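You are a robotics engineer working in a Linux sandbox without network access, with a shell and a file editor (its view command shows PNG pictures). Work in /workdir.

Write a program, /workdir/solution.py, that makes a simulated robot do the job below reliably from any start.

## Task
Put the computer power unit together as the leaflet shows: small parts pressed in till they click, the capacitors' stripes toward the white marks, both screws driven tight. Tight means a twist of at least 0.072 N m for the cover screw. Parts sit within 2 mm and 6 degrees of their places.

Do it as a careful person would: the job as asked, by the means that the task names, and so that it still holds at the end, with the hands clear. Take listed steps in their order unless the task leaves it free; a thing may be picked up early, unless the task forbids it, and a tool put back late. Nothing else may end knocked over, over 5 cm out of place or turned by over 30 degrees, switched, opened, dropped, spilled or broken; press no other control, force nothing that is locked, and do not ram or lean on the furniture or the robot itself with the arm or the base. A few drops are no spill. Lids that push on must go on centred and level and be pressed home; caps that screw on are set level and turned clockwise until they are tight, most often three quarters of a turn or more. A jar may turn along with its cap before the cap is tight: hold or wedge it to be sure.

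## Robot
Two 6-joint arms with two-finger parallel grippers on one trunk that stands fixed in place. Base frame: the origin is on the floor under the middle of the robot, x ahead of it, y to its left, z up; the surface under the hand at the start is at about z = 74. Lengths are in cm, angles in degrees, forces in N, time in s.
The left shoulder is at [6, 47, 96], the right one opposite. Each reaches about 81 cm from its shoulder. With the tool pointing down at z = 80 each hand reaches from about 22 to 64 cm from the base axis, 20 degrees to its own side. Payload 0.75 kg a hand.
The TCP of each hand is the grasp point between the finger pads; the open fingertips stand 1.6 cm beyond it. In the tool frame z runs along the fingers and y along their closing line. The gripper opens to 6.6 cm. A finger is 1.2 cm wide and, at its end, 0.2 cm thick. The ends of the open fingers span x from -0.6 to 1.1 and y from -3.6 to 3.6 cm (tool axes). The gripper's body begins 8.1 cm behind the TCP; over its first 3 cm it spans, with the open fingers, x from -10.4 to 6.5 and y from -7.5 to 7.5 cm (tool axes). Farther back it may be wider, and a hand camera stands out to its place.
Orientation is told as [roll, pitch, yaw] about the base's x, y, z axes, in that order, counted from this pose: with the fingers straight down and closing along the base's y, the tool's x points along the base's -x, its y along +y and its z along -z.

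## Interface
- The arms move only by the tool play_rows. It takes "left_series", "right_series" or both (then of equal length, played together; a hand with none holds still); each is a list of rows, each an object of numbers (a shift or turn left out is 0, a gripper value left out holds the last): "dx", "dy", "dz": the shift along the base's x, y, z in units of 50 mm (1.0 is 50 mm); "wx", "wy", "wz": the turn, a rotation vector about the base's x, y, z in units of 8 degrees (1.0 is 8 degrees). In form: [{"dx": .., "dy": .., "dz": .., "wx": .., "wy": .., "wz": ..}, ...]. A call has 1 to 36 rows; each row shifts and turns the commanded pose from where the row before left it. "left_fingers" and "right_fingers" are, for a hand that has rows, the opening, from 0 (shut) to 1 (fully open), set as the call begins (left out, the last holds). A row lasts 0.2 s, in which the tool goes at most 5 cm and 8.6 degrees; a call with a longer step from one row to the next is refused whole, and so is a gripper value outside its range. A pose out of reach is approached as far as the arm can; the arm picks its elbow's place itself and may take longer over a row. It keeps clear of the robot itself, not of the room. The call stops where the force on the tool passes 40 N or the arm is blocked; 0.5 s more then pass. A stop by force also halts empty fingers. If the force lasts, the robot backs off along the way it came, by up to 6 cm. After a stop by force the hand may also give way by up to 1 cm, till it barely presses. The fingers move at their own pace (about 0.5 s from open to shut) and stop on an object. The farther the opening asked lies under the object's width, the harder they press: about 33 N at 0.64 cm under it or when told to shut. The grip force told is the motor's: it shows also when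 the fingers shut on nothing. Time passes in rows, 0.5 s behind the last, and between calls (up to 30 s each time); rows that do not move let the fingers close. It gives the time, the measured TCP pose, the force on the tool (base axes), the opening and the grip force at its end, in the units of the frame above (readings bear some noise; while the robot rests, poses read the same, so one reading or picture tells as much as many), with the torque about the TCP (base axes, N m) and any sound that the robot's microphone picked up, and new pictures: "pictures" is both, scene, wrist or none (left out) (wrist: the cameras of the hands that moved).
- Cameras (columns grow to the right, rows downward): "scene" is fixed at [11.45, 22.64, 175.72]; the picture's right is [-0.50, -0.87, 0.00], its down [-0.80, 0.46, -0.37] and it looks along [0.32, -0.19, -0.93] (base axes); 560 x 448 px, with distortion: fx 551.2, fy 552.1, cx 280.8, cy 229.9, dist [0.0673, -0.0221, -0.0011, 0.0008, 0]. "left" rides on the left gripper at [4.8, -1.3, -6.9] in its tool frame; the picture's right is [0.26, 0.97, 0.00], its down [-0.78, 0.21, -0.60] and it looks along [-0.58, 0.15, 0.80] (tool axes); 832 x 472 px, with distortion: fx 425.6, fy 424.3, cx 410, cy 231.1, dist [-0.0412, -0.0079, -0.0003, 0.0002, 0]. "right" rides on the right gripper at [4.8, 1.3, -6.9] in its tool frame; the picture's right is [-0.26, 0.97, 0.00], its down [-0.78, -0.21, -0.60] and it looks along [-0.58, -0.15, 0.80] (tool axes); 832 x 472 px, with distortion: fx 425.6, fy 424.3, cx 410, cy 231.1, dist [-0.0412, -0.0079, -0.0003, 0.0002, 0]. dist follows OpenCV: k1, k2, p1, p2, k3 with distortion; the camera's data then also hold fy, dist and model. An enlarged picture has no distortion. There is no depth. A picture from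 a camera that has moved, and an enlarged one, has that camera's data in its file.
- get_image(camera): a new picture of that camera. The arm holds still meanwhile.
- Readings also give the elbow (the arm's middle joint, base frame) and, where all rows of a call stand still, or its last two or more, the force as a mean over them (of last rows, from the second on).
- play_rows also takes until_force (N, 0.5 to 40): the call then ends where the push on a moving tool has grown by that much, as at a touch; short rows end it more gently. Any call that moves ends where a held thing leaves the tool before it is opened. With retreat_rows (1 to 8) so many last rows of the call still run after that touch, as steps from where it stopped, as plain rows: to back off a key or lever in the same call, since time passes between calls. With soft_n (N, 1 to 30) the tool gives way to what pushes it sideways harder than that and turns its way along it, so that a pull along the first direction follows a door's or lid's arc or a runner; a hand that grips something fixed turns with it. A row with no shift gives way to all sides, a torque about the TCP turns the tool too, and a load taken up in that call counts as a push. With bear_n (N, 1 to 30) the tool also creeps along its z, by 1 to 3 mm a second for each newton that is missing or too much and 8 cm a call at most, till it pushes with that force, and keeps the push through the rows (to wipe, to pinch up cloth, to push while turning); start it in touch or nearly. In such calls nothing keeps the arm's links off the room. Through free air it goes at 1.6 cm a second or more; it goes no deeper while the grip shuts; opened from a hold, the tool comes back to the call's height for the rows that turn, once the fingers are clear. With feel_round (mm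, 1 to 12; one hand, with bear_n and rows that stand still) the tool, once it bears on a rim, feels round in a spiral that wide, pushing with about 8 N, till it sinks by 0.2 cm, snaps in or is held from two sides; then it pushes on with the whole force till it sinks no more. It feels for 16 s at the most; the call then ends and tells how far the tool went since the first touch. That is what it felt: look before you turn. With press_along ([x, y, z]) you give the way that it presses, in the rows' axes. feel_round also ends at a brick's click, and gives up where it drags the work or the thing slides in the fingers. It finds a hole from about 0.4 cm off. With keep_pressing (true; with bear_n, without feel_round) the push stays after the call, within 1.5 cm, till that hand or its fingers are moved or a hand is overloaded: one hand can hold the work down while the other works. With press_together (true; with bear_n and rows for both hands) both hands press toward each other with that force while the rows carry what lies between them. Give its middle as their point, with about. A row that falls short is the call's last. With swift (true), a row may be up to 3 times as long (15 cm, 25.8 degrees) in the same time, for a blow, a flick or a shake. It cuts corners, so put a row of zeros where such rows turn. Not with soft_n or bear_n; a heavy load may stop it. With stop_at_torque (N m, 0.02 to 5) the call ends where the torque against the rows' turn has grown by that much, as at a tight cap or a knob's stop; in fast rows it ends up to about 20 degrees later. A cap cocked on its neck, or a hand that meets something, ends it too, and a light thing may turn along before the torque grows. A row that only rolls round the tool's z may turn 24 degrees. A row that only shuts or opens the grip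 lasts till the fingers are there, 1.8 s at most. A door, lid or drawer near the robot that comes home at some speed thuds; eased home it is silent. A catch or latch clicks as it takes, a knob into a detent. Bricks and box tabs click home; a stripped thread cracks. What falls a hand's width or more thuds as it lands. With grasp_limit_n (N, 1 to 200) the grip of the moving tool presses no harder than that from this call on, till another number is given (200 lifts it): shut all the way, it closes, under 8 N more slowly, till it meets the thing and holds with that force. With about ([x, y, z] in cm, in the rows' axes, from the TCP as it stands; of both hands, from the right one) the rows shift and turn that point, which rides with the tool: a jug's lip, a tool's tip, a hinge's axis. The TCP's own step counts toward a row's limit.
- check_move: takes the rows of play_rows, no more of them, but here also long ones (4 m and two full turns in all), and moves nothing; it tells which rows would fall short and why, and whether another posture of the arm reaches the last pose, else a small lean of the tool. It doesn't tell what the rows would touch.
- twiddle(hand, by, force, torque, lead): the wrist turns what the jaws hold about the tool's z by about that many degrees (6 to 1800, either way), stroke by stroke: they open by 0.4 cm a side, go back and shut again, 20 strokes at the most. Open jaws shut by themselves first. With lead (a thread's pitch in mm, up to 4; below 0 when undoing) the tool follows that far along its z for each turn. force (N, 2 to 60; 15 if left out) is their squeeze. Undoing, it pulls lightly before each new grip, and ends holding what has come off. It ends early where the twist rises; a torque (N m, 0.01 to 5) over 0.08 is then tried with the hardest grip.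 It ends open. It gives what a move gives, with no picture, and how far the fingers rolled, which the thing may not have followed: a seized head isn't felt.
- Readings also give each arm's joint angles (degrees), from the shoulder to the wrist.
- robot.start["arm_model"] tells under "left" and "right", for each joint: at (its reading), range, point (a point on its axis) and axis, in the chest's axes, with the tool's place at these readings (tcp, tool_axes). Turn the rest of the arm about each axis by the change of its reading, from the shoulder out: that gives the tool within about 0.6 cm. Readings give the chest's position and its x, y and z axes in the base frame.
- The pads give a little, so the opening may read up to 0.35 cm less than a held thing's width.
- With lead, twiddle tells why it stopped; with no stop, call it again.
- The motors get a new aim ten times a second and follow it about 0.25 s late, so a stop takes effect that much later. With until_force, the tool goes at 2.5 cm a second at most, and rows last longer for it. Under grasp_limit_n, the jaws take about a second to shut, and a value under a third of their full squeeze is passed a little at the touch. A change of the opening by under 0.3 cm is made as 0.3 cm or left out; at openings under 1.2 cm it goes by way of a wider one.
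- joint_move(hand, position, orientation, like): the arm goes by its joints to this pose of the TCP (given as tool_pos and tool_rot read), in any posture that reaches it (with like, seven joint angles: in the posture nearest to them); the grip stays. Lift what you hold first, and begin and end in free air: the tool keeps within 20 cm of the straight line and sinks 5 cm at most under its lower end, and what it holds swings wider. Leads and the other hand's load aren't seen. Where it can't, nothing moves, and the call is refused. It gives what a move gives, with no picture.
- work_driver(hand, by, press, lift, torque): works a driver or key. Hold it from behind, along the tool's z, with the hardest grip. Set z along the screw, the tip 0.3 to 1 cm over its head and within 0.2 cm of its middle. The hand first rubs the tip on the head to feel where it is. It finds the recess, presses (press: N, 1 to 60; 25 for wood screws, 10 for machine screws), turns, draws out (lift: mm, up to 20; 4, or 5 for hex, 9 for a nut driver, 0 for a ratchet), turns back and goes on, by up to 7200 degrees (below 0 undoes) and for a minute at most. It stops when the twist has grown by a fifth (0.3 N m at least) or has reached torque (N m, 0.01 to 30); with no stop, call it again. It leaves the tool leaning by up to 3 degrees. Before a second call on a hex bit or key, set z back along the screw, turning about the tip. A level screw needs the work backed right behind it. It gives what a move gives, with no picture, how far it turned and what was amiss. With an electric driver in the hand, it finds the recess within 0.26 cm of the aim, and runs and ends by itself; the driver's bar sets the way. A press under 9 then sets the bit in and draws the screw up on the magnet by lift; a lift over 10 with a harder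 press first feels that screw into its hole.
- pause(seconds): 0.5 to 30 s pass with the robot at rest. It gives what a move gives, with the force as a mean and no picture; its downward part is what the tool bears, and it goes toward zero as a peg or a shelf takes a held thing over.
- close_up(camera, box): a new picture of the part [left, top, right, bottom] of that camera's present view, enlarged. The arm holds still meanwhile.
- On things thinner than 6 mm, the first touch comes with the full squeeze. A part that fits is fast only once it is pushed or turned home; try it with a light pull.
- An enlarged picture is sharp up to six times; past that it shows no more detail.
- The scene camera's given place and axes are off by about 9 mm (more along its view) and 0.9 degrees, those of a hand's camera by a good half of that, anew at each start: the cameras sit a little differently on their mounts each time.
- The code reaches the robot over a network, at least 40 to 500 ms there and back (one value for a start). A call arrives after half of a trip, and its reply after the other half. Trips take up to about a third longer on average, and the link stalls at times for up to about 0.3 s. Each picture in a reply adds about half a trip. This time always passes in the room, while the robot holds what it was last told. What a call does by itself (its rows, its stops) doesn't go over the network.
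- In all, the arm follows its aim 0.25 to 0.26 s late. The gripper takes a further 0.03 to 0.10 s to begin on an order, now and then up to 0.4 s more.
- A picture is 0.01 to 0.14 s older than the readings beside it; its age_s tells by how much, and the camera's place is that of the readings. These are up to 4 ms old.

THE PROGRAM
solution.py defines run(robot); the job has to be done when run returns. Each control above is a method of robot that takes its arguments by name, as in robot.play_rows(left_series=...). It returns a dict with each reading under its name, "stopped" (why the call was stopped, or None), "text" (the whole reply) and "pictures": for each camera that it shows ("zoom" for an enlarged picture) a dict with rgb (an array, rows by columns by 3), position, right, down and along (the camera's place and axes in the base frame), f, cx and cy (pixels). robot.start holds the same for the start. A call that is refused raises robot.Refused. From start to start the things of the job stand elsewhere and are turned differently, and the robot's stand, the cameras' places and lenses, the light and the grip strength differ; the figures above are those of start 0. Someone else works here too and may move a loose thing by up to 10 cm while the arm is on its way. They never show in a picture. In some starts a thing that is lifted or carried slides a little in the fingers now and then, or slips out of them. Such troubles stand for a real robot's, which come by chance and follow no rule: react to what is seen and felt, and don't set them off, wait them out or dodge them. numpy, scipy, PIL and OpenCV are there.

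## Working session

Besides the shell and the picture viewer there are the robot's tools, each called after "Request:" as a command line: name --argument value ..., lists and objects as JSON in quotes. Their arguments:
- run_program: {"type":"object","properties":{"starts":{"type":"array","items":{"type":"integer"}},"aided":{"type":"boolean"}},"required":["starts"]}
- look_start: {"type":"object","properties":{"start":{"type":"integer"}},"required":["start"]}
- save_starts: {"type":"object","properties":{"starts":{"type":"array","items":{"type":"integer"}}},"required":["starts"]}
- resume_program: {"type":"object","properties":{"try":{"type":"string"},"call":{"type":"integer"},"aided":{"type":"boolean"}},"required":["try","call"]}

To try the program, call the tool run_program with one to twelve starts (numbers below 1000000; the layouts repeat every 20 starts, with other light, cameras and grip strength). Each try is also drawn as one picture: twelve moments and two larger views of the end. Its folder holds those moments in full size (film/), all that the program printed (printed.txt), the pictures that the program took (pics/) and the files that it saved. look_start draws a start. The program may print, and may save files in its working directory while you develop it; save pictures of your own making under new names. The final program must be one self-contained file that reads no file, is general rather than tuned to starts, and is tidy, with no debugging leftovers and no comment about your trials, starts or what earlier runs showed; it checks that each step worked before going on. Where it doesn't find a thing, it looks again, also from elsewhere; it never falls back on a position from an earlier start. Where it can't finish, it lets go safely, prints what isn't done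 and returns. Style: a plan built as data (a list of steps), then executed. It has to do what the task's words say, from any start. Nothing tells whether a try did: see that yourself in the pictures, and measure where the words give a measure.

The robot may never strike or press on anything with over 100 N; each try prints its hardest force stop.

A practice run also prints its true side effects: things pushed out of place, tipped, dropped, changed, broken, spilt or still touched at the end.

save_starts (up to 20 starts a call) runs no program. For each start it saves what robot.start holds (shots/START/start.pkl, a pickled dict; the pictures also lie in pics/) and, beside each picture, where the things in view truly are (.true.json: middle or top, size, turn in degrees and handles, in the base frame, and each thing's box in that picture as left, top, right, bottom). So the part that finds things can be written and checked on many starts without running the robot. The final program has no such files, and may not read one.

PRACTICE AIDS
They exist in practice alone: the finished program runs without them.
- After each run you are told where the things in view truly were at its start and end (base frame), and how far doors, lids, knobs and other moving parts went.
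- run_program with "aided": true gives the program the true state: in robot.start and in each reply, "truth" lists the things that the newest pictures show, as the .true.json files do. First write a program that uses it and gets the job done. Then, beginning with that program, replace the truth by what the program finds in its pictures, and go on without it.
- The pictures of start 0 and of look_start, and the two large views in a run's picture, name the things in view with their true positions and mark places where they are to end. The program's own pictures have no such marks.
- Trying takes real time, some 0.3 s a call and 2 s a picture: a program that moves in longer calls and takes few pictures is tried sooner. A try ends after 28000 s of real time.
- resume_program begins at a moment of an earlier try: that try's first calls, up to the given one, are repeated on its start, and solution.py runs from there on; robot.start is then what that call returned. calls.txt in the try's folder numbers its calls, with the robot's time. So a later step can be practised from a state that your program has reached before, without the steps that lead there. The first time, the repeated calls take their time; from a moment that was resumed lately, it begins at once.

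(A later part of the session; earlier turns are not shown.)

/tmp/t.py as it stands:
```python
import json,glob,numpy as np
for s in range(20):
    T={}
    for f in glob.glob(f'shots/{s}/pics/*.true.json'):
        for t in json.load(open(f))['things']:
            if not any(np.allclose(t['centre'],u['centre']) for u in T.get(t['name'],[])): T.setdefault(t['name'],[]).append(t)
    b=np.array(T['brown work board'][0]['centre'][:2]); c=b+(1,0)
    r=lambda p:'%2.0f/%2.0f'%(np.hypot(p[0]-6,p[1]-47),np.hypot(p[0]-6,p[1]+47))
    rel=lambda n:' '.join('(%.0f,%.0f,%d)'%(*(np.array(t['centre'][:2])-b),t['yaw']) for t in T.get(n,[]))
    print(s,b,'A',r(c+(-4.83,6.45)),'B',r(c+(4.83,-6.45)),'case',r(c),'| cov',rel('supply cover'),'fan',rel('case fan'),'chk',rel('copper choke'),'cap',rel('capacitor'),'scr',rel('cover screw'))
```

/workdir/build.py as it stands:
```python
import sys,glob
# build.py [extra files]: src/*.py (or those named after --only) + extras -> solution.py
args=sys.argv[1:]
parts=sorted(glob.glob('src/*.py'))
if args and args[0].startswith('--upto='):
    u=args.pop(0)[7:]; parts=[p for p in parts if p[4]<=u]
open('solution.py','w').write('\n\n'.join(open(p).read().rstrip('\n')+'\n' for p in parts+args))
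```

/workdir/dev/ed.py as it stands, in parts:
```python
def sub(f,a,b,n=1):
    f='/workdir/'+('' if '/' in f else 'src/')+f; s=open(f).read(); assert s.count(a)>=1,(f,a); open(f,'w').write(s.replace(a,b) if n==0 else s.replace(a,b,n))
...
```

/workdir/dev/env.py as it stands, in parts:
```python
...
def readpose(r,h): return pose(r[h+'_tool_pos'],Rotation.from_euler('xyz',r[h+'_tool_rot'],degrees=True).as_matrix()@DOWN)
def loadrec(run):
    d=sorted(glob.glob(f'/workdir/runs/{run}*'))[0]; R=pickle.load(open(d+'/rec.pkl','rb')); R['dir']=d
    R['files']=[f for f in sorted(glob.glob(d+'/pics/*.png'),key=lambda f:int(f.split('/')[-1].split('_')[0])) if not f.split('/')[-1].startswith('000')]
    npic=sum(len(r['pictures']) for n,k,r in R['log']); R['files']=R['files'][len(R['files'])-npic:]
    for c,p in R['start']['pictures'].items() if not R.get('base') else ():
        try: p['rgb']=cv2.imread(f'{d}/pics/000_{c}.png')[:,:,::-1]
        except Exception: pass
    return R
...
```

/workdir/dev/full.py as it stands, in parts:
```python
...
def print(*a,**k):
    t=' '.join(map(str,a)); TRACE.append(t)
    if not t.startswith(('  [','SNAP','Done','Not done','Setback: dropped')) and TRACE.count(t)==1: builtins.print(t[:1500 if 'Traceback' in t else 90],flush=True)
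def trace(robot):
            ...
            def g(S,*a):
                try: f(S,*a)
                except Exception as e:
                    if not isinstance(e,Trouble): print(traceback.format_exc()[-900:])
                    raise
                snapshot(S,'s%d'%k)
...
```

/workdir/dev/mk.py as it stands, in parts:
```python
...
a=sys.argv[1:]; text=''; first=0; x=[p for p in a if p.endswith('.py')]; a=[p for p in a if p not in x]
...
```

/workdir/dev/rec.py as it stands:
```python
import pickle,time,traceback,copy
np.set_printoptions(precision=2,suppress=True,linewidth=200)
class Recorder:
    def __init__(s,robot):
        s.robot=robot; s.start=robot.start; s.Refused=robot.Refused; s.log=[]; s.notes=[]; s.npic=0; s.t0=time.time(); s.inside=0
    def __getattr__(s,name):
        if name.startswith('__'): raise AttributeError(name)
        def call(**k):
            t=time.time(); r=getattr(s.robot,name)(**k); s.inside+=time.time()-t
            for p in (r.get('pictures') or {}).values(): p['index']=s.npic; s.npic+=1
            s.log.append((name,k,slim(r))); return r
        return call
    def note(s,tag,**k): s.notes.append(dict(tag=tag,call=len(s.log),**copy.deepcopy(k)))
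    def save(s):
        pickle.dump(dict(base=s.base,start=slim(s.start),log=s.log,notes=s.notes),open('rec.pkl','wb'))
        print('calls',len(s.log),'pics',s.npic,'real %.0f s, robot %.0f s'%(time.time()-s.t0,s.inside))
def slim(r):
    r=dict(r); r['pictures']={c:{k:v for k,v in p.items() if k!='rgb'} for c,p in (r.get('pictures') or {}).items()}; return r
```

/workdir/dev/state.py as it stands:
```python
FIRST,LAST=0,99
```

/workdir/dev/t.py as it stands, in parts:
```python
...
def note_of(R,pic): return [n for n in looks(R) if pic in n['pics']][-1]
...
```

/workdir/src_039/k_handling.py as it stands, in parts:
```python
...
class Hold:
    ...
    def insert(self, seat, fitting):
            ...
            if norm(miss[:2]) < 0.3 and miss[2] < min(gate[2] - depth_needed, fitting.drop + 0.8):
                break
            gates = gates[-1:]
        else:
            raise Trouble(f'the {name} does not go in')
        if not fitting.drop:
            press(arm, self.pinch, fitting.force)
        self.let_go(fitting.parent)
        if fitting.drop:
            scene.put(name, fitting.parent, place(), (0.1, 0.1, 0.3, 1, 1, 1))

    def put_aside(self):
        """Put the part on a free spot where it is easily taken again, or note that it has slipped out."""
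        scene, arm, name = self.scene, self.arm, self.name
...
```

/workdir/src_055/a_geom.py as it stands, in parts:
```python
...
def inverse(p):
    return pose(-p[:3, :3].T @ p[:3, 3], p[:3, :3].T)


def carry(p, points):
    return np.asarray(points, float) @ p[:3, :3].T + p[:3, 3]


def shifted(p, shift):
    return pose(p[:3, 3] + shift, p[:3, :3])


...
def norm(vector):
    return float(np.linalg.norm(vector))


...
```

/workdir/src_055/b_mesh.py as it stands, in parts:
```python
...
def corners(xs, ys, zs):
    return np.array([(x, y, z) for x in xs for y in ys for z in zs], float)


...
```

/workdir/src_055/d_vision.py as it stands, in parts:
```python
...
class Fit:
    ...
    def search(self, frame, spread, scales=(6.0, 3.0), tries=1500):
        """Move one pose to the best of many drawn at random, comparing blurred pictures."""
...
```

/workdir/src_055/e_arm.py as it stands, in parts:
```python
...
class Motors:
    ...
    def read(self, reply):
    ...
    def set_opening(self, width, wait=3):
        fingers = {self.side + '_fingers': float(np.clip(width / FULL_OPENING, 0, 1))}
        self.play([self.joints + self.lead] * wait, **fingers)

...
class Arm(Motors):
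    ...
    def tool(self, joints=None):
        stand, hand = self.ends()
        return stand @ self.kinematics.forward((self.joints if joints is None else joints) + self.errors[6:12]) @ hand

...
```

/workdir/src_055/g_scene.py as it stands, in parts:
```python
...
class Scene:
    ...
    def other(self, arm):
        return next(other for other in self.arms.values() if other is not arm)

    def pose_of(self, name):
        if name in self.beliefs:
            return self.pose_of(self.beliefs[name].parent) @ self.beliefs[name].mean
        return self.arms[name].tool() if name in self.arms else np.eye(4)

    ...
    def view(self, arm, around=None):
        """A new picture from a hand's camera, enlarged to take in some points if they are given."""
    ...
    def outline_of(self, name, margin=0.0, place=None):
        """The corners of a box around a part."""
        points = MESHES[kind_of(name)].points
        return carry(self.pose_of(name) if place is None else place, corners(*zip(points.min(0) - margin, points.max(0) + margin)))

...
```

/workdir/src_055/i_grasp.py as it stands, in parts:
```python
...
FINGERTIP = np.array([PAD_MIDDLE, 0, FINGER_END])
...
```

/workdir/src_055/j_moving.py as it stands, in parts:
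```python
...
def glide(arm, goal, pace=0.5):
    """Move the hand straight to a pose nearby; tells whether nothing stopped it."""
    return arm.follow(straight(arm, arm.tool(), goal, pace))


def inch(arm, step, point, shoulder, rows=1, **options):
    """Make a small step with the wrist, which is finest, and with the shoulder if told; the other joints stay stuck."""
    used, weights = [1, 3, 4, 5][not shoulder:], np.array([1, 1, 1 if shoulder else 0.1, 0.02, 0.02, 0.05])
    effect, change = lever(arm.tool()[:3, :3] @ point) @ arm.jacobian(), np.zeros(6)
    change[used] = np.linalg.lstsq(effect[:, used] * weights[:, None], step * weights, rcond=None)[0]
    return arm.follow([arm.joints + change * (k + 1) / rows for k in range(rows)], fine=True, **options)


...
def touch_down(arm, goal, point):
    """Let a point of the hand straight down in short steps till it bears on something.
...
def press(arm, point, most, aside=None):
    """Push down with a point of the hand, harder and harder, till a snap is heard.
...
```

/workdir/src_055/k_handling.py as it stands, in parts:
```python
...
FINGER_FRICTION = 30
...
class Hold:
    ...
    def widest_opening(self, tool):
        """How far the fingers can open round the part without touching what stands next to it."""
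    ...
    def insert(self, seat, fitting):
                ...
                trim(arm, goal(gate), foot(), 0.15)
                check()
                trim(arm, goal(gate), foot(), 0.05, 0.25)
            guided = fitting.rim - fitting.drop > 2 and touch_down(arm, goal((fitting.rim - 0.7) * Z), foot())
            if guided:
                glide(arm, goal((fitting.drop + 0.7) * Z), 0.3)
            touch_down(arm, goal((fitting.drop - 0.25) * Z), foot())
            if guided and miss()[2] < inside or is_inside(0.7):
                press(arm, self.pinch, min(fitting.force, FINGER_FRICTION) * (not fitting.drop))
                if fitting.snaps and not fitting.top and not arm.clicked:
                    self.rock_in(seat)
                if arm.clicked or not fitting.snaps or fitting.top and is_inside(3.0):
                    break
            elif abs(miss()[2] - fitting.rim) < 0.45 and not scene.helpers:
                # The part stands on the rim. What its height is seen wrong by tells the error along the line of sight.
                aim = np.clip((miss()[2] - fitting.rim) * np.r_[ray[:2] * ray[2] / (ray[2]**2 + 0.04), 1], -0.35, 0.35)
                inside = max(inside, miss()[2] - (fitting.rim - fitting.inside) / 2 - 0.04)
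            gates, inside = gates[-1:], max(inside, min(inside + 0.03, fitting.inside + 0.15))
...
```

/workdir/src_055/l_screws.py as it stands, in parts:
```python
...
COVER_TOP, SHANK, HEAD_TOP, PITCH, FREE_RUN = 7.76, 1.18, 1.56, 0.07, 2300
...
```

```bash
cd /workdir && export OMP_NUM_THREADS=1 OPENBLAS_NUM_THREADS=1 && cat > /tmp/a.py <<'E'
exec(open('/workdir/dev/t.py').read())
import re
rows=[]
for d in sorted(glob.glob('runs/05[56]*_start*')):
    L=open(d+'/trace.txt').read().split('\n'); R=loadrec(d[5:])
    for i,l in enumerate(L):
        if 'pressed' in l and 'screw' in L[i-1] and 'touch' in L[i-2]:
            pic=int(L[i-1].split()[-1]); n=note_of(R,pic); name=re.search(r'screw \d',L[i-1]).group(0); side=n['side']; P=n['poses']
            C=inverse(P['cover']); T=C@P[side]; s=C@P[name]
            tips=carry(T,corners((-0.2,0.8),(-0.6,0.6),[1.6]))
            call=int(re.search(r'\[(\d+)',l).group(1)); b=R.get('base',0); g=lambda c:carry(readpose(R['log'][c-1-b][2],side),FINGERTIP-.5*Z)
            sp=g(call+1)-g(call); tl=float(re.search(r'left \[(.*?)\]',L[i-2]).group(1).split()[2])
            rows.append((tl,'%s %s lean %.0f tleft %.2f screw z %.2f lowest finger %.2f spring %.2f head in tool %s'%(d[5:],name,math.degrees(math.acos(-T[2,2])),tl,s[2,3]-COVER_TOP,tips[:,2].min()-COVER_TOP,norm(sp[:2]),carry(inverse(T)@s,1.33*Z))))
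for r in sorted(rows): print(r[1])
E
python3 /tmp/a.py
```

```text
056_start110 screw 2 lean 38 tleft -0.34 screw z -0.46 lowest finger 0.21 spring 0.16 head in tool [0.57 0.03 1.37]
056_start109 screw 1 lean 34 tleft -0.29 screw z -0.45 lowest finger 0.21 spring 0.23 head in tool [ 0.71 -0.01  1.43]
056_start114 screw 1 lean 40 tleft -0.29 screw z -0.55 lowest finger 0.11 spring 0.03 head in tool [ 0.67 -0.    1.46]
056_start112 screw 2 lean 55 tleft -0.28 screw z -0.48 lowest finger 0.33 spring 0.03 head in tool [ 0.29 -0.01  1.41]
056_start108 screw 1 lean 33 tleft -0.24 screw z -0.52 lowest finger 0.13 spring 0.21 head in tool [0.54 0.01 1.28]
056_start110 screw 1 lean 39 tleft -0.24 screw z -0.55 lowest finger 0.16 spring 0.03 head in tool [ 0.46 -0.02  1.36]
056_start106 screw 2 lean 32 tleft -0.22 screw z -0.51 lowest finger 0.22 spring 0.15 head in tool [ 0.55 -0.04  1.37]
056_start111 screw 2 lean 22 tleft -0.21 screw z -0.62 lowest finger 0.18 spring 0.40 head in tool [0.67 0.02 1.39]
056_start111 screw 1 lean 30 tleft -0.20 screw z -0.60 lowest finger 0.25 spring 0.18 head in tool [ 0.56 -0.01  1.49]
056_start105 screw 1 lean 33 tleft -0.17 screw z -0.58 lowest finger 0.07 spring 0.03 head in tool [0.52 0.04 1.27]
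056_start117 screw 2 lean 35 tleft -0.17 screw z -0.52 lowest finger 0.28 spring 0.14 head in tool [ 0.45 -0.06  1.41]
056_start114 screw 2 lean 27 tleft -0.16 screw z -0.60 lowest finger 0.20 spring 0.23 head in tool [ 0.59 -0.01  1.43]
056_start106 screw 1 lean 35 tleft -0.15 screw z -0.65 lowest finger 0.13 spring 0.31 head in tool [0.54 0.   1.44]
056_start107 screw 1 lean 31 tleft -0.15 screw z -0.61 lowest finger 0.07 spring 0.01 head in tool [0.59 0.01 1.32]
056_start113 screw 1 lean 30 tleft -0.11 screw z -0.65 lowest finger 0.11 spring 0.34 head in tool [ 0.55 -0.03  1.37]
056_start117 screw 1 lean 40 tleft -0.07 screw z -0.76 lowest finger 0.10 spring 0.12 head in tool [ 0.25 -0.    1.46]
056_start112 screw 1 lean 31 tleft -0.06 screw z -0.73 lowest finger 0.05 spring 0.05 head in tool [ 0.06 -0.01  1.4 ]
055_start96 screw 2 lean 59 tleft -0.04 screw z -0.67 lowest finger 0.11 spring 0.11 head in tool [ 0.24 -0.01  1.49]
056_start116 screw 2 lean 45 tleft -0.03 screw z -0.77 lowest finger 0.11 spring 0.10 head in tool [0.33 0.   1.46]
056_start109 screw 2 lean 41 tleft -0.02 screw z -0.70 lowest finger 0.08 spring 0.16 head in tool [0.19 0.03 1.39]
056_start116 screw 1 lean 46 tleft -0.02 screw z -0.76 lowest finger 0.12 spring 0.18 head in tool [0.38 0.01 1.4 ]
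056_start105 screw 2 lean 38 tleft 0.01 screw z -0.79 lowest finger 0.11 spring 0.12 head in tool [0.25 0.   1.49]
056_start113 screw 2 lean 46 tleft 0.01 screw z -0.79 lowest finger 0.09 spring 0.07 head in tool [0.31 0.01 1.46]
056_start107 screw 2 lean 24 tleft 0.06 screw z -0.84 lowest finger 0.14 spring 0.04 head in tool [ 0.62 -0.    1.59]
```

```bash
cd /workdir && export OMP_NUM_THREADS=1 OPENBLAS_NUM_THREADS=1 && python3 dev/mid.py 056_start108 887 && cat > dev/x_rel.py <<'E'
def experiment(S):
    H=S.hold; a=H.arm; o=S.other(a); box=S.outline_of(H.name,1.5); c0=S.pose_of('cover')
    def shot(tag):
        for h in (o,a): S.view(h,box)
        print('X',tag,np.round(carry(a.tool(),FINGERTIP),2),a.force,a.opening)
    a.set_opening(H.widest_opening(a.tool()),4); shot('opened')
    start=a.tool()
    for k in (0.5,1.2,3.0):
        glide(a,shifted(start,k*Z)); shot('up %.1f'%k)
E
python3 dev/mk.py 056_start108 m887:11 dev/x_rel.py
```

```text
saved 887 None
resume at call 887
```

Request:
resume_program --try "056_start108" --call 887

```text
start 108: the program ran to its end; ended at 1387 s after 0 calls; force stops 0; side effects: psu cover is still touched; psu screw2 is still touched; picture: runs/057_start108/film.png
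truly, at the start (base frame, cm): supply board middle [53.5, 17.6, 78.6], turned -90.0 degrees; case fan middle [59.5, 25.3, 79.2], turned -94.0 degrees; supply cover middle [52.6, -28.7, 79.8], turned -8.0 degrees; ceramic fuse middle [36.0, 17.5, 76.3], turned -90.0 degrees; copper choke middle [34.1, -1.3, 75.8], turned -50.0 degrees; control card middle [36.0, 27.0, 77.8], turned -90.0 degrees; capacitor middle [38.0, -6.0, 76.3], turned 120.0 degrees; cover screw middle [37.3, -2.7, 75.5], turned 145.0 degrees; cover screw middle [40.3, 11.5, 75.5], turned -148.0 degrees; cross screwdriver middle [38.8, -30.9, 85.4], turned -114.0 degrees; steel supply case middle [48.5, 0.4, 79.3], turned -90.0 degrees; brown work board middle [47.5, 0.5, 78.3], turned -90.0 degrees
truly, at the end (base frame, cm): supply board middle [48.4, 1.2, 78.3], turned -90.0 degrees; case fan middle [46.2, -5.4, 79.4], turned -90.0 degrees; supply cover middle [48.4, 0.6, 80.5], turned 90.0 degrees; ceramic fuse middle [43.1, 2.6, 77.4], turned -90.0 degrees; copper choke middle [47.8, 4.2, 78.1], turned -91.0 degrees; control card middle [45.0, 0.2, 78.8], turned -90.0 degrees; capacitor middle [52.7, 3.9, 78.3], turned -90.0 degrees; cover screw middle [37.2, -2.6, 75.5], turned 144.0 degrees; cover screw middle [43.7, 6.9, 83.9], turned 134.0 degrees; steel supply case middle [48.4, 0.4, 79.3], turned -90.0 degrees; brown work board middle [47.5, 0.5, 78.3], turned -90.0 degrees; cross screwdriver middle [38.8, -30.9, 85.4], turned -115.0 degrees; power unit leaflet middle [77.9, -1.9, 87.3], turned -84.0 degrees
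Traceback (most recent call last):
  File "solution.py", line 3103, in run
    if 'experiment' in globals(): experiment(S)
                                  ~~~~~~~~~~^^^
  File "solution.py", line 3110, in experiment
    H=S.hold; a=H.arm; o=S.other(a); box=S.outline_of(H.name,1.5); c0=S.pose_of('cover')
                ^^^^^
AttributeError: 'NoneType' object has no attribute 'arm'

calls 0 pics 0 real 0 s, robot 0 s
```

```bash
cd /workdir && export OMP_NUM_THREADS=1 OPENBLAS_NUM_THREADS=1 && cat > dev/x_rel.py <<'E'
def experiment(S):
    a=S.arms['left']; o=S.other(a); box=S.outline_of('screw 1',1.5)
    def shot(tag):
        for h in (o,a): S.view(h,box)
        print('X',tag,np.round(carry(a.tool(),FINGERTIP),2),a.force,a.opening)
    a.set_opening(2.47,4); shot('opened')
    start=a.tool()
    for k in (0.5,1.2,3.0):
        glide(a,shifted(start,k*Z)); shot('up %.1f'%k)
E
python3 dev/mk.py 056_start108 m887:11 dev/x_rel.py
```

```text
resume at call 887
```

Request:
resume_program --try "056_start108" --call 887

```text
start 108: the program ran to its end; ended at 1395 s after 12 calls; force stops 0; side effects: none; picture: runs/058_start108/film.png
truly, at the start (base frame, cm): supply board middle [53.5, 17.6, 78.6], turned -90.0 degrees; case fan middle [59.5, 25.3, 79.2], turned -94.0 degrees; supply cover middle [52.6, -28.7, 79.8], turned -8.0 degrees; ceramic fuse middle [36.0, 17.5, 76.3], turned -90.0 degrees; copper choke middle [34.1, -1.3, 75.8], turned -50.0 degrees; control card middle [36.0, 27.0, 77.8], turned -90.0 degrees; capacitor middle [38.0, -6.0, 76.3], turned 120.0 degrees; cover screw middle [37.3, -2.7, 75.5], turned 145.0 degrees; cover screw middle [40.3, 11.5, 75.5], turned -148.0 degrees; cross screwdriver middle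 [38.8, -30.9, 85.4], turned -114.0 degrees; steel supply case middle [48.5, 0.4, 79.3], turned -90.0 degrees; brown work board middle [47.5, 0.5, 78.3], turned -90.0 degrees
truly, at the end (base frame, cm): case fan middle [46.2, -5.4, 79.4], turned -90.0 degrees; supply cover middle [48.4, 0.6, 80.5], turned 90.0 degrees; cover screw middle [37.2, -2.6, 75.5], turned 144.0 degrees; cover screw middle [43.7, 6.8, 83.7], turned 131.0 degrees; steel supply case middle [48.4, 0.4, 79.3], turned -90.0 degrees; brown work board middle [47.5, 0.5, 78.3], turned -90.0 degrees; cross screwdriver middle [38.8, -30.9, 85.4], turned -115.0 degrees; power unit leaflet middle [77.9, -1.9, 87.3], turned -84.0 degrees
X opened [-3.57  6.49  8.93] [-2.91  2.99  4.2 ] 2.47
X up 0.5 [-3.74  6.59  9.16] [ 1.8 -1.7 -5.9] 2.49
X up 1.2 [-3.59  6.58 10.06] [ 1.7 -2.1 -4.3] 2.49
X up 3.0 [-3.68  6.55 11.91] [-0.4 -0.3 -5.5] 2.49
calls 12 pics 8 real 12 s, robot 12 s
```

```bash
cd /workdir && export OMP_NUM_THREADS=1 OPENBLAS_NUM_THREADS=1 && cat > dev/x_rel.py <<'E'
def experiment(S):
    a=S.arms['left']; o=S.other(a); box=S.outline_of('screw 1',1.5)
    def shot(tag):
        for h in (o,a): S.view(h,box)
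        print('X',tag,np.round(carry(a.tool(),FINGERTIP),2),a.force,a.opening)
    a.set_opening(2.47,4)
    glide(a,shifted(a.tool(),3*Z)); shot('up')
E
python3 dev/mk.py 056_start108 m887:11 dev/x_rel.py; sed -n '886,890p' runs/056_start108/calls.txt | cut -c1-250
```

```text
resume at call 887
886 1385.8 s close_up
887 1387.2 s play_rows
888 1388.8 s play_rows
889 1391.6 s play_rows
890 1391.7 s get_image
```

Request:
resume_program --try "056_start108" --call 887

```text
start 108: the program ran to its end; ended at 1392 s after 4 calls; force stops 0; side effects: none; picture: runs/059_start108/film.png
truly, at the start (base frame, cm): supply board middle [53.5, 17.6, 78.6], turned -90.0 degrees; case fan middle [59.5, 25.3, 79.2], turned -94.0 degrees; supply cover middle [52.6, -28.7, 79.8], turned -8.0 degrees; ceramic fuse middle [36.0, 17.5, 76.3], turned -90.0 degrees; copper choke middle [34.1, -1.3, 75.8], turned -50.0 degrees; control card middle [36.0, 27.0, 77.8], turned -90.0 degrees; capacitor middle [38.0, -6.0, 76.3], turned 120.0 degrees; cover screw middle [37.3, -2.7, 75.5], turned 145.0 degrees; cover screw middle [40.3, 11.5, 75.5], turned -148.0 degrees; cross screwdriver middle [38.8, -30.9, 85.4], turned -114.0 degrees; steel supply case middle [48.5, 0.4, 79.3], turned -90.0 degrees; brown work board middle [47.5, 0.5, 78.3], turned -90.0 degrees
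truly, at the end (base frame, cm): case fan middle [46.2, -5.4, 79.4], turned -90.0 degrees; supply cover middle [48.4, 0.6, 80.5], turned 90.0 degrees; cover screw middle [37.2, -2.6, 75.5], turned 144.0 degrees; cover screw middle [43.7, 6.8, 83.7], turned 131.0 degrees; steel supply case middle [48.4, 0.4, 79.3], turned -90.0 degrees; brown work board middle [47.5, 0.5, 78.3], turned -90.0 degrees; cross screwdriver middle [38.8, -30.9, 85.4], turned -115.0 degrees; power unit leaflet middle [77.9, -1.9, 87.3], turned -84.0 degrees
X up [-3.75  6.72 11.51] [ 0.6  0.8 -5.3] 2.49
calls 4 pics 2 real 8 s, robot 8 s
```

```bash
cd /workdir && export OMP_NUM_THREADS=1 OPENBLAS_NUM_THREADS=1 && cat > dev/x_rel.py <<'E'
def experiment(S):
    a=S.arms['left']; o=S.other(a); box=S.outline_of('screw 1',1.5)
    def say(tag): print('X',tag,np.round(carry(a.tool(),FINGERTIP),2),a.force,a.opening)
    say('start')
    inch(a,np.r_[0.08*Z,0,0,0],FINGERTIP,True); say('eased')
    a.set_opening(2.47,4); say('opened')
    for k in range(3):
        a.set_opening(0,5); say('shut%d'%k); touch_down(a,shifted(a.tool(),-0.6*Z),FINGERTIP); say('down%d'%k)
        inch(a,np.r_[0.08*Z,0,0,0],FINGERTIP,True); say('eased%d'%k)
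        a.set_opening(2.47,4); say('opened%d'%k)
    glide(a,shifted(a.tool(),3*Z))
E
python3 dev/mk.py 056_start108 m887:11 dev/x_rel.py
```

```text
resume at call 887
```

Request:
resume_program --try "056_start108" --call 887

```text
start 108: the program ran to its end; ended at 1423 s after 24 calls; force stops 0; side effects: none; picture: runs/060_start108/film.png
truly, at the start (base frame, cm): supply board middle [53.5, 17.6, 78.6], turned -90.0 degrees; case fan middle [59.5, 25.3, 79.2], turned -94.0 degrees; supply cover middle [52.6, -28.7, 79.8], turned -8.0 degrees; ceramic fuse middle [36.0, 17.5, 76.3], turned -90.0 degrees; copper choke middle [34.1, -1.3, 75.8], turned -50.0 degrees; control card middle [36.0, 27.0, 77.8], turned -90.0 degrees; capacitor middle [38.0, -6.0, 76.3], turned 120.0 degrees; cover screw middle [37.3, -2.7, 75.5], turned 145.0 degrees; cover screw middle [40.3, 11.5, 75.5], turned -148.0 degrees; cross screwdriver middle [38.8, -30.9, 85.4], turned -114.0 degrees; steel supply case middle [48.5, 0.4, 79.3], turned -90.0 degrees; brown work board middle [47.5, 0.5, 78.3], turned -90.0 degrees
truly, at the end (base frame, cm): case fan middle [46.2, -5.5, 79.4], turned -90.0 degrees; supply cover middle [48.4, 0.5, 80.5], turned 90.0 degrees; cover screw middle [37.2, -2.6, 75.5], turned 144.0 degrees; cover screw middle [43.6, 6.9, 83.7], turned 132.0 degrees; steel supply case middle [48.4, 0.4, 79.3], turned -90.0 degrees; brown work board middle [47.5, 0.5, 78.3], turned -90.0 degrees; cross screwdriver middle [38.8, -30.9, 85.4], turned -115.0 degrees; power unit leaflet middle [77.9, -1.9, 87.3], turned -84.0 degrees
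X start [-3.77  6.39  8.91] [-4.5  5.7  3.5] 0.78
X eased [-3.75  6.39  8.97] [ 4.  -4.4 -4.3] 0.78
X opened [-3.78  6.36  9.01] [ 3.7  -4.76 -3.55] 2.49
X shut0 [-3.77  6.39  9.02] [ 3.61 -4.54 -0.35] 0.78
X down0 [-3.73  6.37  9.  ] [ 0.5 -0.3  3.5] 0.78
X eased0 [-3.76  6.41  9.01] [ 5.8 -6.5  0.3] 0.78
X opened0 [-3.82  6.46  8.97] [ 3.86 -3.79 -4.34] 2.49
X shut1 [-3.82  6.45  9.  ] [ 2.64 -3.5  -0.9 ] 0.78
X down1 [-3.76  6.44  8.98] [-2.1  2.1  4.1] 0.78
X eased1 [-3.83  6.46  9.  ] [ 7.7 -5.8  0.2] 0.78
X opened1 [-3.92  6.47  8.96] [ 4.67 -3.38 -4.48] 2.49
X shut2 [-3.87  6.5   9.01] [ 5.38 -3.96 -0.52] 0.78
X down2 [-3.81  6.49  8.96] [-1.7  2.3  2.4] 0.78
X eased2 [-3.85  6.51  8.99] [ 8.  -8.5  0.7] 0.78
X opened2 [-4.01  6.43  9.01] [ 5.91 -5.84 -4.51] 2.49
calls 24 pics 0 real 58 s, robot 58 s
```

```bash
cd /workdir && export OMP_NUM_THREADS=1 OPENBLAS_NUM_THREADS=1 && cat > /tmp/e.py <<'E'
exec(open('/workdir/dev/ed.py').read())
sub('k_handling.py','''                press(arm, self.pinch, min(fitting.force, FINGER_FRICTION) * (not fitting.drop))
''','''                if fitting.drop:
                    inch(arm, np.r_[0.08 * Z, 0, 0, 0], self.pinch, True)
                    break
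                press(arm, self.pinch, min(fitting.force, FINGER_FRICTION))
''')
E
python3 /tmp/e.py; sed -n '34,46p;372,386p' runs/056_start105/trace.txt | cut -c1-260; echo; grep -h 'PLAY.*False' runs/056_start1{07,17,08}/trace.txt | cut -c1-250; sed -n '50,160p' src/f_terrain.py
```

```text
  [74 t152] look lz reg 0.78/377 board 0.75/881 (5.00 17.13 1.42|0 -0 -0) pic 34
  [74 t152] trim left [-0.02 -0.02  0.   -0.26  0.28  0.05]
  [77 t159] trim left [ 0.03 -0.01 -0.06 -0.64  0.15  0.12]
  [80 t164] look lz reg 0.77/383 board 0.73/786 (4.66 17.33 3.79|1 1 -1) ray [-0.12  0.18 -0.98] pic 35
  [80 t164] picked board opening 2.97 True slide [ 0.02  0.    0.09  0.54 -0.39 -0.3 ]
  [81 t168] PLAY left False: stopped in row 4 (left hand): the held thing left the tool; the commanded pose is now the measured one
Setback: the left hand was stopped on its way.
  [82 t170] FORGET board
  [84 t173] travel left (2.35 13.32 29.38|111 -124 39) q [ 32  23  65  15  69 115] cpu 0.0
  [86 t173] look lwz reg 0.75/1474 pic 37
  [88 t180] travel left (-7.23 11.15 25.48|-26 163 -18) q [49 15 83 -8 64 71] cpu 0.1
  [90 t180] look lwz reg 0.76/1597 pic 39
  [90 t180] fallen board True (5.53 17.31 1.49|-0 -0 -2) up [-0.  0.  1.] cpu 5
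  [784 t1609] travel right (-12.92 9.58 19.69|-86 -139 -35) q [ 59  46  44  13  68 121] cpu 0.0
  [785 t1609] look rw reg 0.82/605 pic 203
  [786 t1609] look rz reg 0.85/379 screw 1 0.67/49 (-12.05 9.88 0.19|67 -49 -65) pic 204
  [789 t1623] PLAN screw 1 left lean 45>32 w0.9 final True to (-3.93 6.45 7.99|0 -0 15) cpu 11
  [793 t1645] travel left (-13.19 9.27 5.43|-160 -21 -66) q [ 71  37  99 -59  57 -53] cpu 0.1
  [795 t1645] look lwz reg 0.84/991 screw 1 0.66/62 (-12.04 9.89 0.18|66 -49 -64) pic 206
  [796 t1649] PLAY left False: left hand out of reach, approached as far as the arm can: row 2 (row 2: the arm would meet the robot's body; short by 0.5 cm and 0.0 degrees)
  [797 t1650] PLAY left False: left hand out of reach, approached as far as the arm can: row 1 (row 1: the arm would meet the robot's body; short by 0.5 cm and 0.0 degrees)
Setback: the left hand was stopped short of its goal.
  [800 t1657] travel left (-15.80 9.11 19.15|-162 21 -56) q [ 72  15 101 -46  60 -99] cpu 0.0
  [801 t1657] look lw reg 0.83/674 pic 207
  [802 t1657] look lz reg 0.86/416 screw 1 0.71/42 (-12.04 9.92 0.17|66 -49 -64) pic 208
  [805 t1671] PLAN screw 1 left lean 45>32 w0.9 final True to (-3.94 6.40 8.02|0 0 15) cpu 11
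  [807 t1684] travel left (-12.98 9.23 5.47|-17 134 7) q [ 71  37  99 -59  56 126] cpu 0.1
  [809 t1684] look lwz reg 0.76/1380 screw 1 0.80/75 (-12.03 9.89 0.19|67 -49 -64) pic 210

  [988 t2144] PLAY left False: stops so far: 1, the hardest at 40 N | stopped in row 20 (left hand): the force on the tool passed its limit at 40 N (the readings are from after the stop); the commanded pose is now the measured one
  [990 t2147] PLAY left False: stops so far: 2, the hardest at 40 N | stopped in row 6 (left hand): the arm was blocked (upper arm on something outside); the commanded pose is now the measured one
  [1159 t2593] PLAY left False: stops so far: 2, the hardest at 40 N | stopped in row 26 (left hand): the held thing left the tool; the commanded pose is now the measured one
  [345 t535] PLAY left False: stops so far: 1, the hardest at 40 N | stopped in row 3 (left hand): the force on the tool passed its limit at 40 N (the readings are from after the stop); the commanded pose is now the measured one
  [681 t1108] PLAY left False: stops so far: 2, the hardest at 42 N | stopped in row 8 (left hand): the force on the tool passed its limit at 42 N (the readings are from after the stop); the commanded pose is now the measured one
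  [1371 t2373] PLAY left False: stops so far: 2, the hardest at 42 N | stopped in row 7 (left hand): the held thing left the tool; the commanded pose is now the measured one
  [1399 t2424] PLAY left False: stops so far: 2, the hardest at 42 N | stopped in row 8 (left hand): the held thing left the tool; the commanded pose is now the measured one
  [1430 t2476] PLAY left False: stops so far: 2, the hardest at 42 N | stopped in row 6 (left hand): the held thing left the tool; the commanded pose is now the measured one
  [1461 t2522] PLAY left False: stops so far: 2, the hardest at 42 N | stopped in row 10 (left hand): the held thing left the tool; the commanded pose is now the measured one
  [1057 t1633] PLAY left False: stops so far: 1, the hardest at 47 N | stopped in row 9 (left hand): the force on the tool passed its limit at 47 N (the readings are from after the stop); the commanded pose is now the measured one
    CELL, CORNER, SHAPE = 0.1, np.array([-40.0, -60.0]), (800, 1200)

    def __init__(self, things):
        heights = np.full(self.SHAPE, TABLE_LEVEL, np.float32)
        tops = np.vstack([carry(place, mesh.points)[mesh.faces[mesh.normals @ place[2, :3] > -0.01]]
                          for mesh, place in things])
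        outlines = np.rint((tops[..., 1::-1] - self.CORNER[::-1]) / self.CELL * 16).astype(np.int32)
        levels = tops[..., 2].max(1)
        for k in np.argsort(levels):
            cv2.fillConvexPoly(heights, outlines[k], float(levels[k]), shift=4)
        self.heights, self.grown = heights, np.empty((len(MARGINS), *self.SHAPE), np.float32)
        reached = 0
        for grade, margin in enumerate(MARGINS):
            for reached in range(reached + 1, round(margin / self.CELL) + 1):
                shape = cv2.MORPH_CROSS if reached % 2 else cv2.MORPH_RECT
                heights = cv2.dilate(heights, cv2.getStructuringElement(shape, (3, 3)))
            self.grown[grade] = heights + 0.8 * margin

    def cells(self, points):
        cells = np.clip((points[..., :2] - self.CORNER) / self.CELL + 0.5, 0, np.subtract(self.SHAPE, 1)).astype(int)
        return cells[..., 0], cells[..., 1]

    def room(self, points, grades):
        """How far each point lies over the terrain grown by the margin of its grade."""
        return points[..., 2] - self.grown[(np.clip(grades, 0, len(MARGINS) - 1), *self.cells(points))]

    def clearance(self, tools, outline, extra=0):
        """The least room of an outline, for each of a stack of poses."""
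        points = outline[:, :3] @ np.swapaxes(tools[:, :3, :3], 1, 2) + tools[:, None, :3, 3]
        return self.room(points, outline[:, 3].astype(int) + extra).min(1)

    def forearm_clearance(self, arm, joints):
        swing, upper = np.radians(arm.kinematics.sense * joints[:, 0]), np.radians(joints[:, 1] + UPPER_ARM_BEND)
        lower = np.radians(joints[:, 1] + joints[:, 2])
        along = np.linspace(0.3, 1.0, 6) * FOREARM
        out = UPPER_ARM * np.sin(upper)[:, None] + np.sin(lower)[:, None] * along
        up = UPPER_ARM * np.cos(upper)[:, None] + np.cos(lower)[:, None] * along
        points = np.stack([out * np.cos(swing)[:, None], out * np.sin(swing)[:, None], up - 2.0], -1)
        return self.room(carry(arm.ends()[0], points + arm.kinematics.shoulder), 6).min(1)

    def in_sight(self, eyes, target):
        """Whether the target can be seen from each of these places."""
        rays = eyes - target
        steps = np.arange(1.0, 20.0, 0.2)[:, None, None] * rays / np.linalg.norm(rays, axis=1, keepdims=True) + target
        return (steps[..., 2] > self.heights[self.cells(steps)]).all(0)


def strain(joints):
    """How awkward postures are; infinite where the arm cannot hold them or steer well."""
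    with np.errstate(invalid='ignore'):
        slack = np.minimum(joints - JOINT_LOW, JOINT_HIGH - joints).min(-1)
        stretch = joints[..., 2] - UPPER_ARM_BEND
        usable = (slack > 3) & (stretch > 14) & (joints[..., 4] > 12)
        cost = (np.maximum(35 - stretch, 0) / 20)**2 + (np.maximum(24 - stretch, 0) / 3.5)**2 + (joints[..., 3] / 150)**2
        cost += (np.maximum(15 - slack, 0) / 12)**2 + (np.maximum(30 - joints[..., 4], 0) / 18)**2
    return np.where(usable, cost, np.inf)


def eased(count):
    return (1 - np.cos(np.linspace(0, np.pi, count + 1)[1:])) / 2


def straight(arm, start, end, pace=1.0):
    """Joint angles along the straight line between two poses, a row apart."""
    step = gap(start, end)
    count = int(1.6 * max(norm(step[:3]) / pace, norm(step[3:]) / (3 * pace))) + 1
    return arm.joints_for(np.array([nudged(start, step * part) for part in eased(count)]))


def arch(start, end, rise):
    """Joint angles from one posture to another, with the shoulder raised on the way."""
    count = int(1.6 * max(np.abs((end - start) * (2.2, 2.2, 1.5, 1, 1, 0.7)).max() / 9, rise / 3)) + 2
    parts = eased(count)
    path = start + parts[:, None] * (end - start)
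    lift = rise * 2 * np.sqrt(parts * (1 - parts))
    path[:, 1] -= lift
    path[:, 4] = np.clip(path[:, 4] + lift * np.cos(np.radians(path[:, 3])), 5, JOINT_HIGH[4] - 3)
    return path


def way_to(arm, goal, terrain, outline):
    """Joint angles that lead to a pose: straight up, over everything, and straight down.

    Where the arm does not reach high enough for that, the hand leans as it rises.
    """
    def stairs(tool, margin, lean):
        lifts = np.array([0.0, 1.5, 3.0, 5.0, 7.0, 9.0, 12.0, 15.0, 18.0, 22.0])
        across = np.cross(Z, unit(tool[:3, 3] - carry(arm.ends()[0], arm.kinematics.shoulder)))
        tools = np.array([nudged(tool, lift * np.r_[Z, lean * across]) for lift in lifts])
        joints = arm.joints_for(tools)
        fine = (joints[:, 2] > UPPER_ARM_BEND + 12) & (joints > JOINT_LOW).all(1) & (joints < JOINT_HIGH).all(1)
        fine = (fine | (lifts == 0)) & np.isfinite(joints).all(1) & (terrain.clearance(tools, outline, margin) > 0)
        steps = list(zip(lifts[fine], tools[fine], joints[fine]))
        return steps[:3] + steps[:2:-3]

    start = arm.tool()
    for leans, (near, far) in itertools.product([(0, 0), (-0.7, 0), (0, -0.7)], [(2, 3), (2, 2), (1, 2), (1, 1), (0, 1), (0, 0)]):
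        choices = [(up[0] + down[0] + 0.7 * rise, up, down, rise) for up in stairs(start, near, leans[0])
                   for down in stairs(goal, near, leans[1]) for rise in (0, 4, 8, 13, 19, 27)]
        for _, up, down, rise in sorted(choices, key=lambda choice: choice[0]):
            path = arch(up[2], down[2], rise)
            dense = np.linspace(np.vstack([up[2], path[:-1]]), path, 3, endpoint=False).reshape(-1, 6)
            tools = np.array([arm.tool(joints) for joints in dense])
            away = np.minimum(*[np.linalg.norm(tools[:, :3, 3] - end[1][:3, 3], axis=1) for end in (up, down)]) > 4
            if (terrain.clearance(tools, outline, near).min() > -0.1 and terrain.forearm_clearance(arm, dense).min() > 0
                    and (terrain.clearance(tools, outline, far)[away] > 0).all()):
                return [*(straight(arm, start, up[1]) if up[0] else ()), *path,
                        *(straight(arm, down[1], goal) if down[0] else ())]
    return None
```

```bash
cd /workdir && ls && ls src runs | tail -50 && wc -l src/*.py && diff -rq src src_055
```

```text
build.py
dev
lv.py
mont.py
pics
runs
shots
solution.py
src
src_039
src_043
src_044
src_045
src_046
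src_049
src_053
src_054
src_055
src_ctx6
start0
tab.py
v
053_start86
053_start87
053_start88
053_start89
053_start91
053_start92
054_start100
054_start101
054_start102
054_start103
054_start104
054_start93
054_start94
054_start95
054_start96
054_start97
054_start98
054_start99
055_start96
056_start105
056_start106
056_start107
056_start108
056_start109
056_start110
056_start111
056_start112
056_start113
056_start114
056_start116
056_start117
057_start108
058_start108
059_start108
060_start108

src:
a_geom.py
b_mesh.py
c_models.py
d_vision.py
e_arm.py
f_terrain.py
g_scene.py
h_search.py
i_grasp.py
j_moving.py
k_handling.py
l_screws.py
m_plan.py
   131 src/a_geom.py
   109 src/b_mesh.py
   178 src/c_models.py
   366 src/d_vision.py
   190 src/e_arm.py
   158 src/f_terrain.py
   203 src/g_scene.py
   307 src/h_search.py
   186 src/i_grasp.py
   317 src/j_moving.py
   458 src/k_handling.py
   285 src/l_screws.py
    70 src/m_plan.py
  2958 total
Files src/h_search.py and src_055/h_search.py differ
Files src/k_handling.py and src_055/k_handling.py differ
```

```bash
cd /workdir && cat dev/around.py | head -50 && cat dev/rows.py | head -40 && cat dev/mk.py
```

```text
import sys,re,glob
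run,pat,b,a=sys.argv[1],sys.argv[2],int(sys.argv[3]),int(sys.argv[4]); k=int(sys.argv[5]) if len(sys.argv)>5 else 0
L=[l for l in open(sorted(glob.glob('/workdir/runs/'+run+'*'))[0]+'/trace.txt').read().split('\n') if 'trim left' not in l or len(sys.argv)>6]
i=[j for j,l in enumerate(L) if re.search(pat,l)][k]
for l in L[max(i-b,0):i+a+1]: print(re.sub(r' cpu \S+','',re.sub(r' ray .*pic',' pic',re.sub(r'stops so far.*?\| ','',l))).strip()[:150])
exec(open('/workdir/dev/env.py').read())
def show(run,a,b,s='left',text=False):
    R=pickle.load(open(glob.glob(f'/workdir/runs/{run}*')[0]+'/rec.pkl','rb')); K=Kinematics((6.0,47.0*SIDES[s],96.0),-SIDES[s]); T0=None
    for i in range(a-1-R.get('base',0),b-R.get('base',0)):
        n,k,r=R['log'][i]
        if s+'_tool_pos' not in r: continue
        T=readpose(r,s); q=K.backward(T)
        if T0 is None: T0,q0=T,q
        print(i+1+R.get('base',0),len(k.get(s+'_series',())),carry(T,FINGERTIP-.5*Z)-carry(T0,FINGERTIP-.5*Z),'q',np.round(q,1),'F',np.array(r[s+'_force']),r[s+'_gripper_width'],'snap' in r['text'] or '')
        if text and ('reach' in r['text'] or r['stopped']): print([l for l in r['text'].split('\n') if 'reach' in l or 'stopped' in l])
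show(sys.argv[1],int(sys.argv[2]),int(sys.argv[3]),sys.argv[4] if len(sys.argv)>4 else 'left',True)
"""mk.py [RUN SNAP] [last]: traced build of solution.py; with RUN and SNAP (sK) it resumes after that plan step."""
import sys,pickle,glob,base64,zlib,subprocess
a=sys.argv[1:]; text=''; first=0; x=[p for p in a if p.endswith('.py')]; a=[p for p in a if p not in x]
if len(a)>=2:
    run,name=a[:2]; a=a[2:]
    R=pickle.load(open(sorted(glob.glob(f'/workdir/runs/{run}*'))[0]+'/rec.pkl','rb'))
    if name[0]=='m':
        call,first=map(int,name[1:].split(':')); base=call
        n=dict(state=pickle.load(open(sorted(glob.glob(f'/workdir/runs/{run}*'))[0]+f'/mid{call}.pkl','rb')))
    else:
        name,*f=name.split(':'); n=[n for n in R['notes'] if n['tag']=='snap' and n['name']==name][-1]
        base=R.get('base',0)+n['call']; first=int(f[0]) if f else int(name[1:])+1 if name[1:].isdigit() else 0
    text='import base64,zlib\nSTATE=pickle.loads(zlib.decompress(base64.b64decode(%r)))\nRecorder.base=%d\n'%(base64.b64encode(zlib.compress(pickle.dumps(n['state']))),base)
    print('resume at call',base)
open('/workdir/dev/state.py','w').write(text+'FIRST,LAST=%d,%d\n'%(first,int(a[0]) if a else 99))
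subprocess.run(['python3','build.py','dev/rec.py','dev/hooks.py','dev/state.py','dev/full.py',*x],cwd='/workdir')
```

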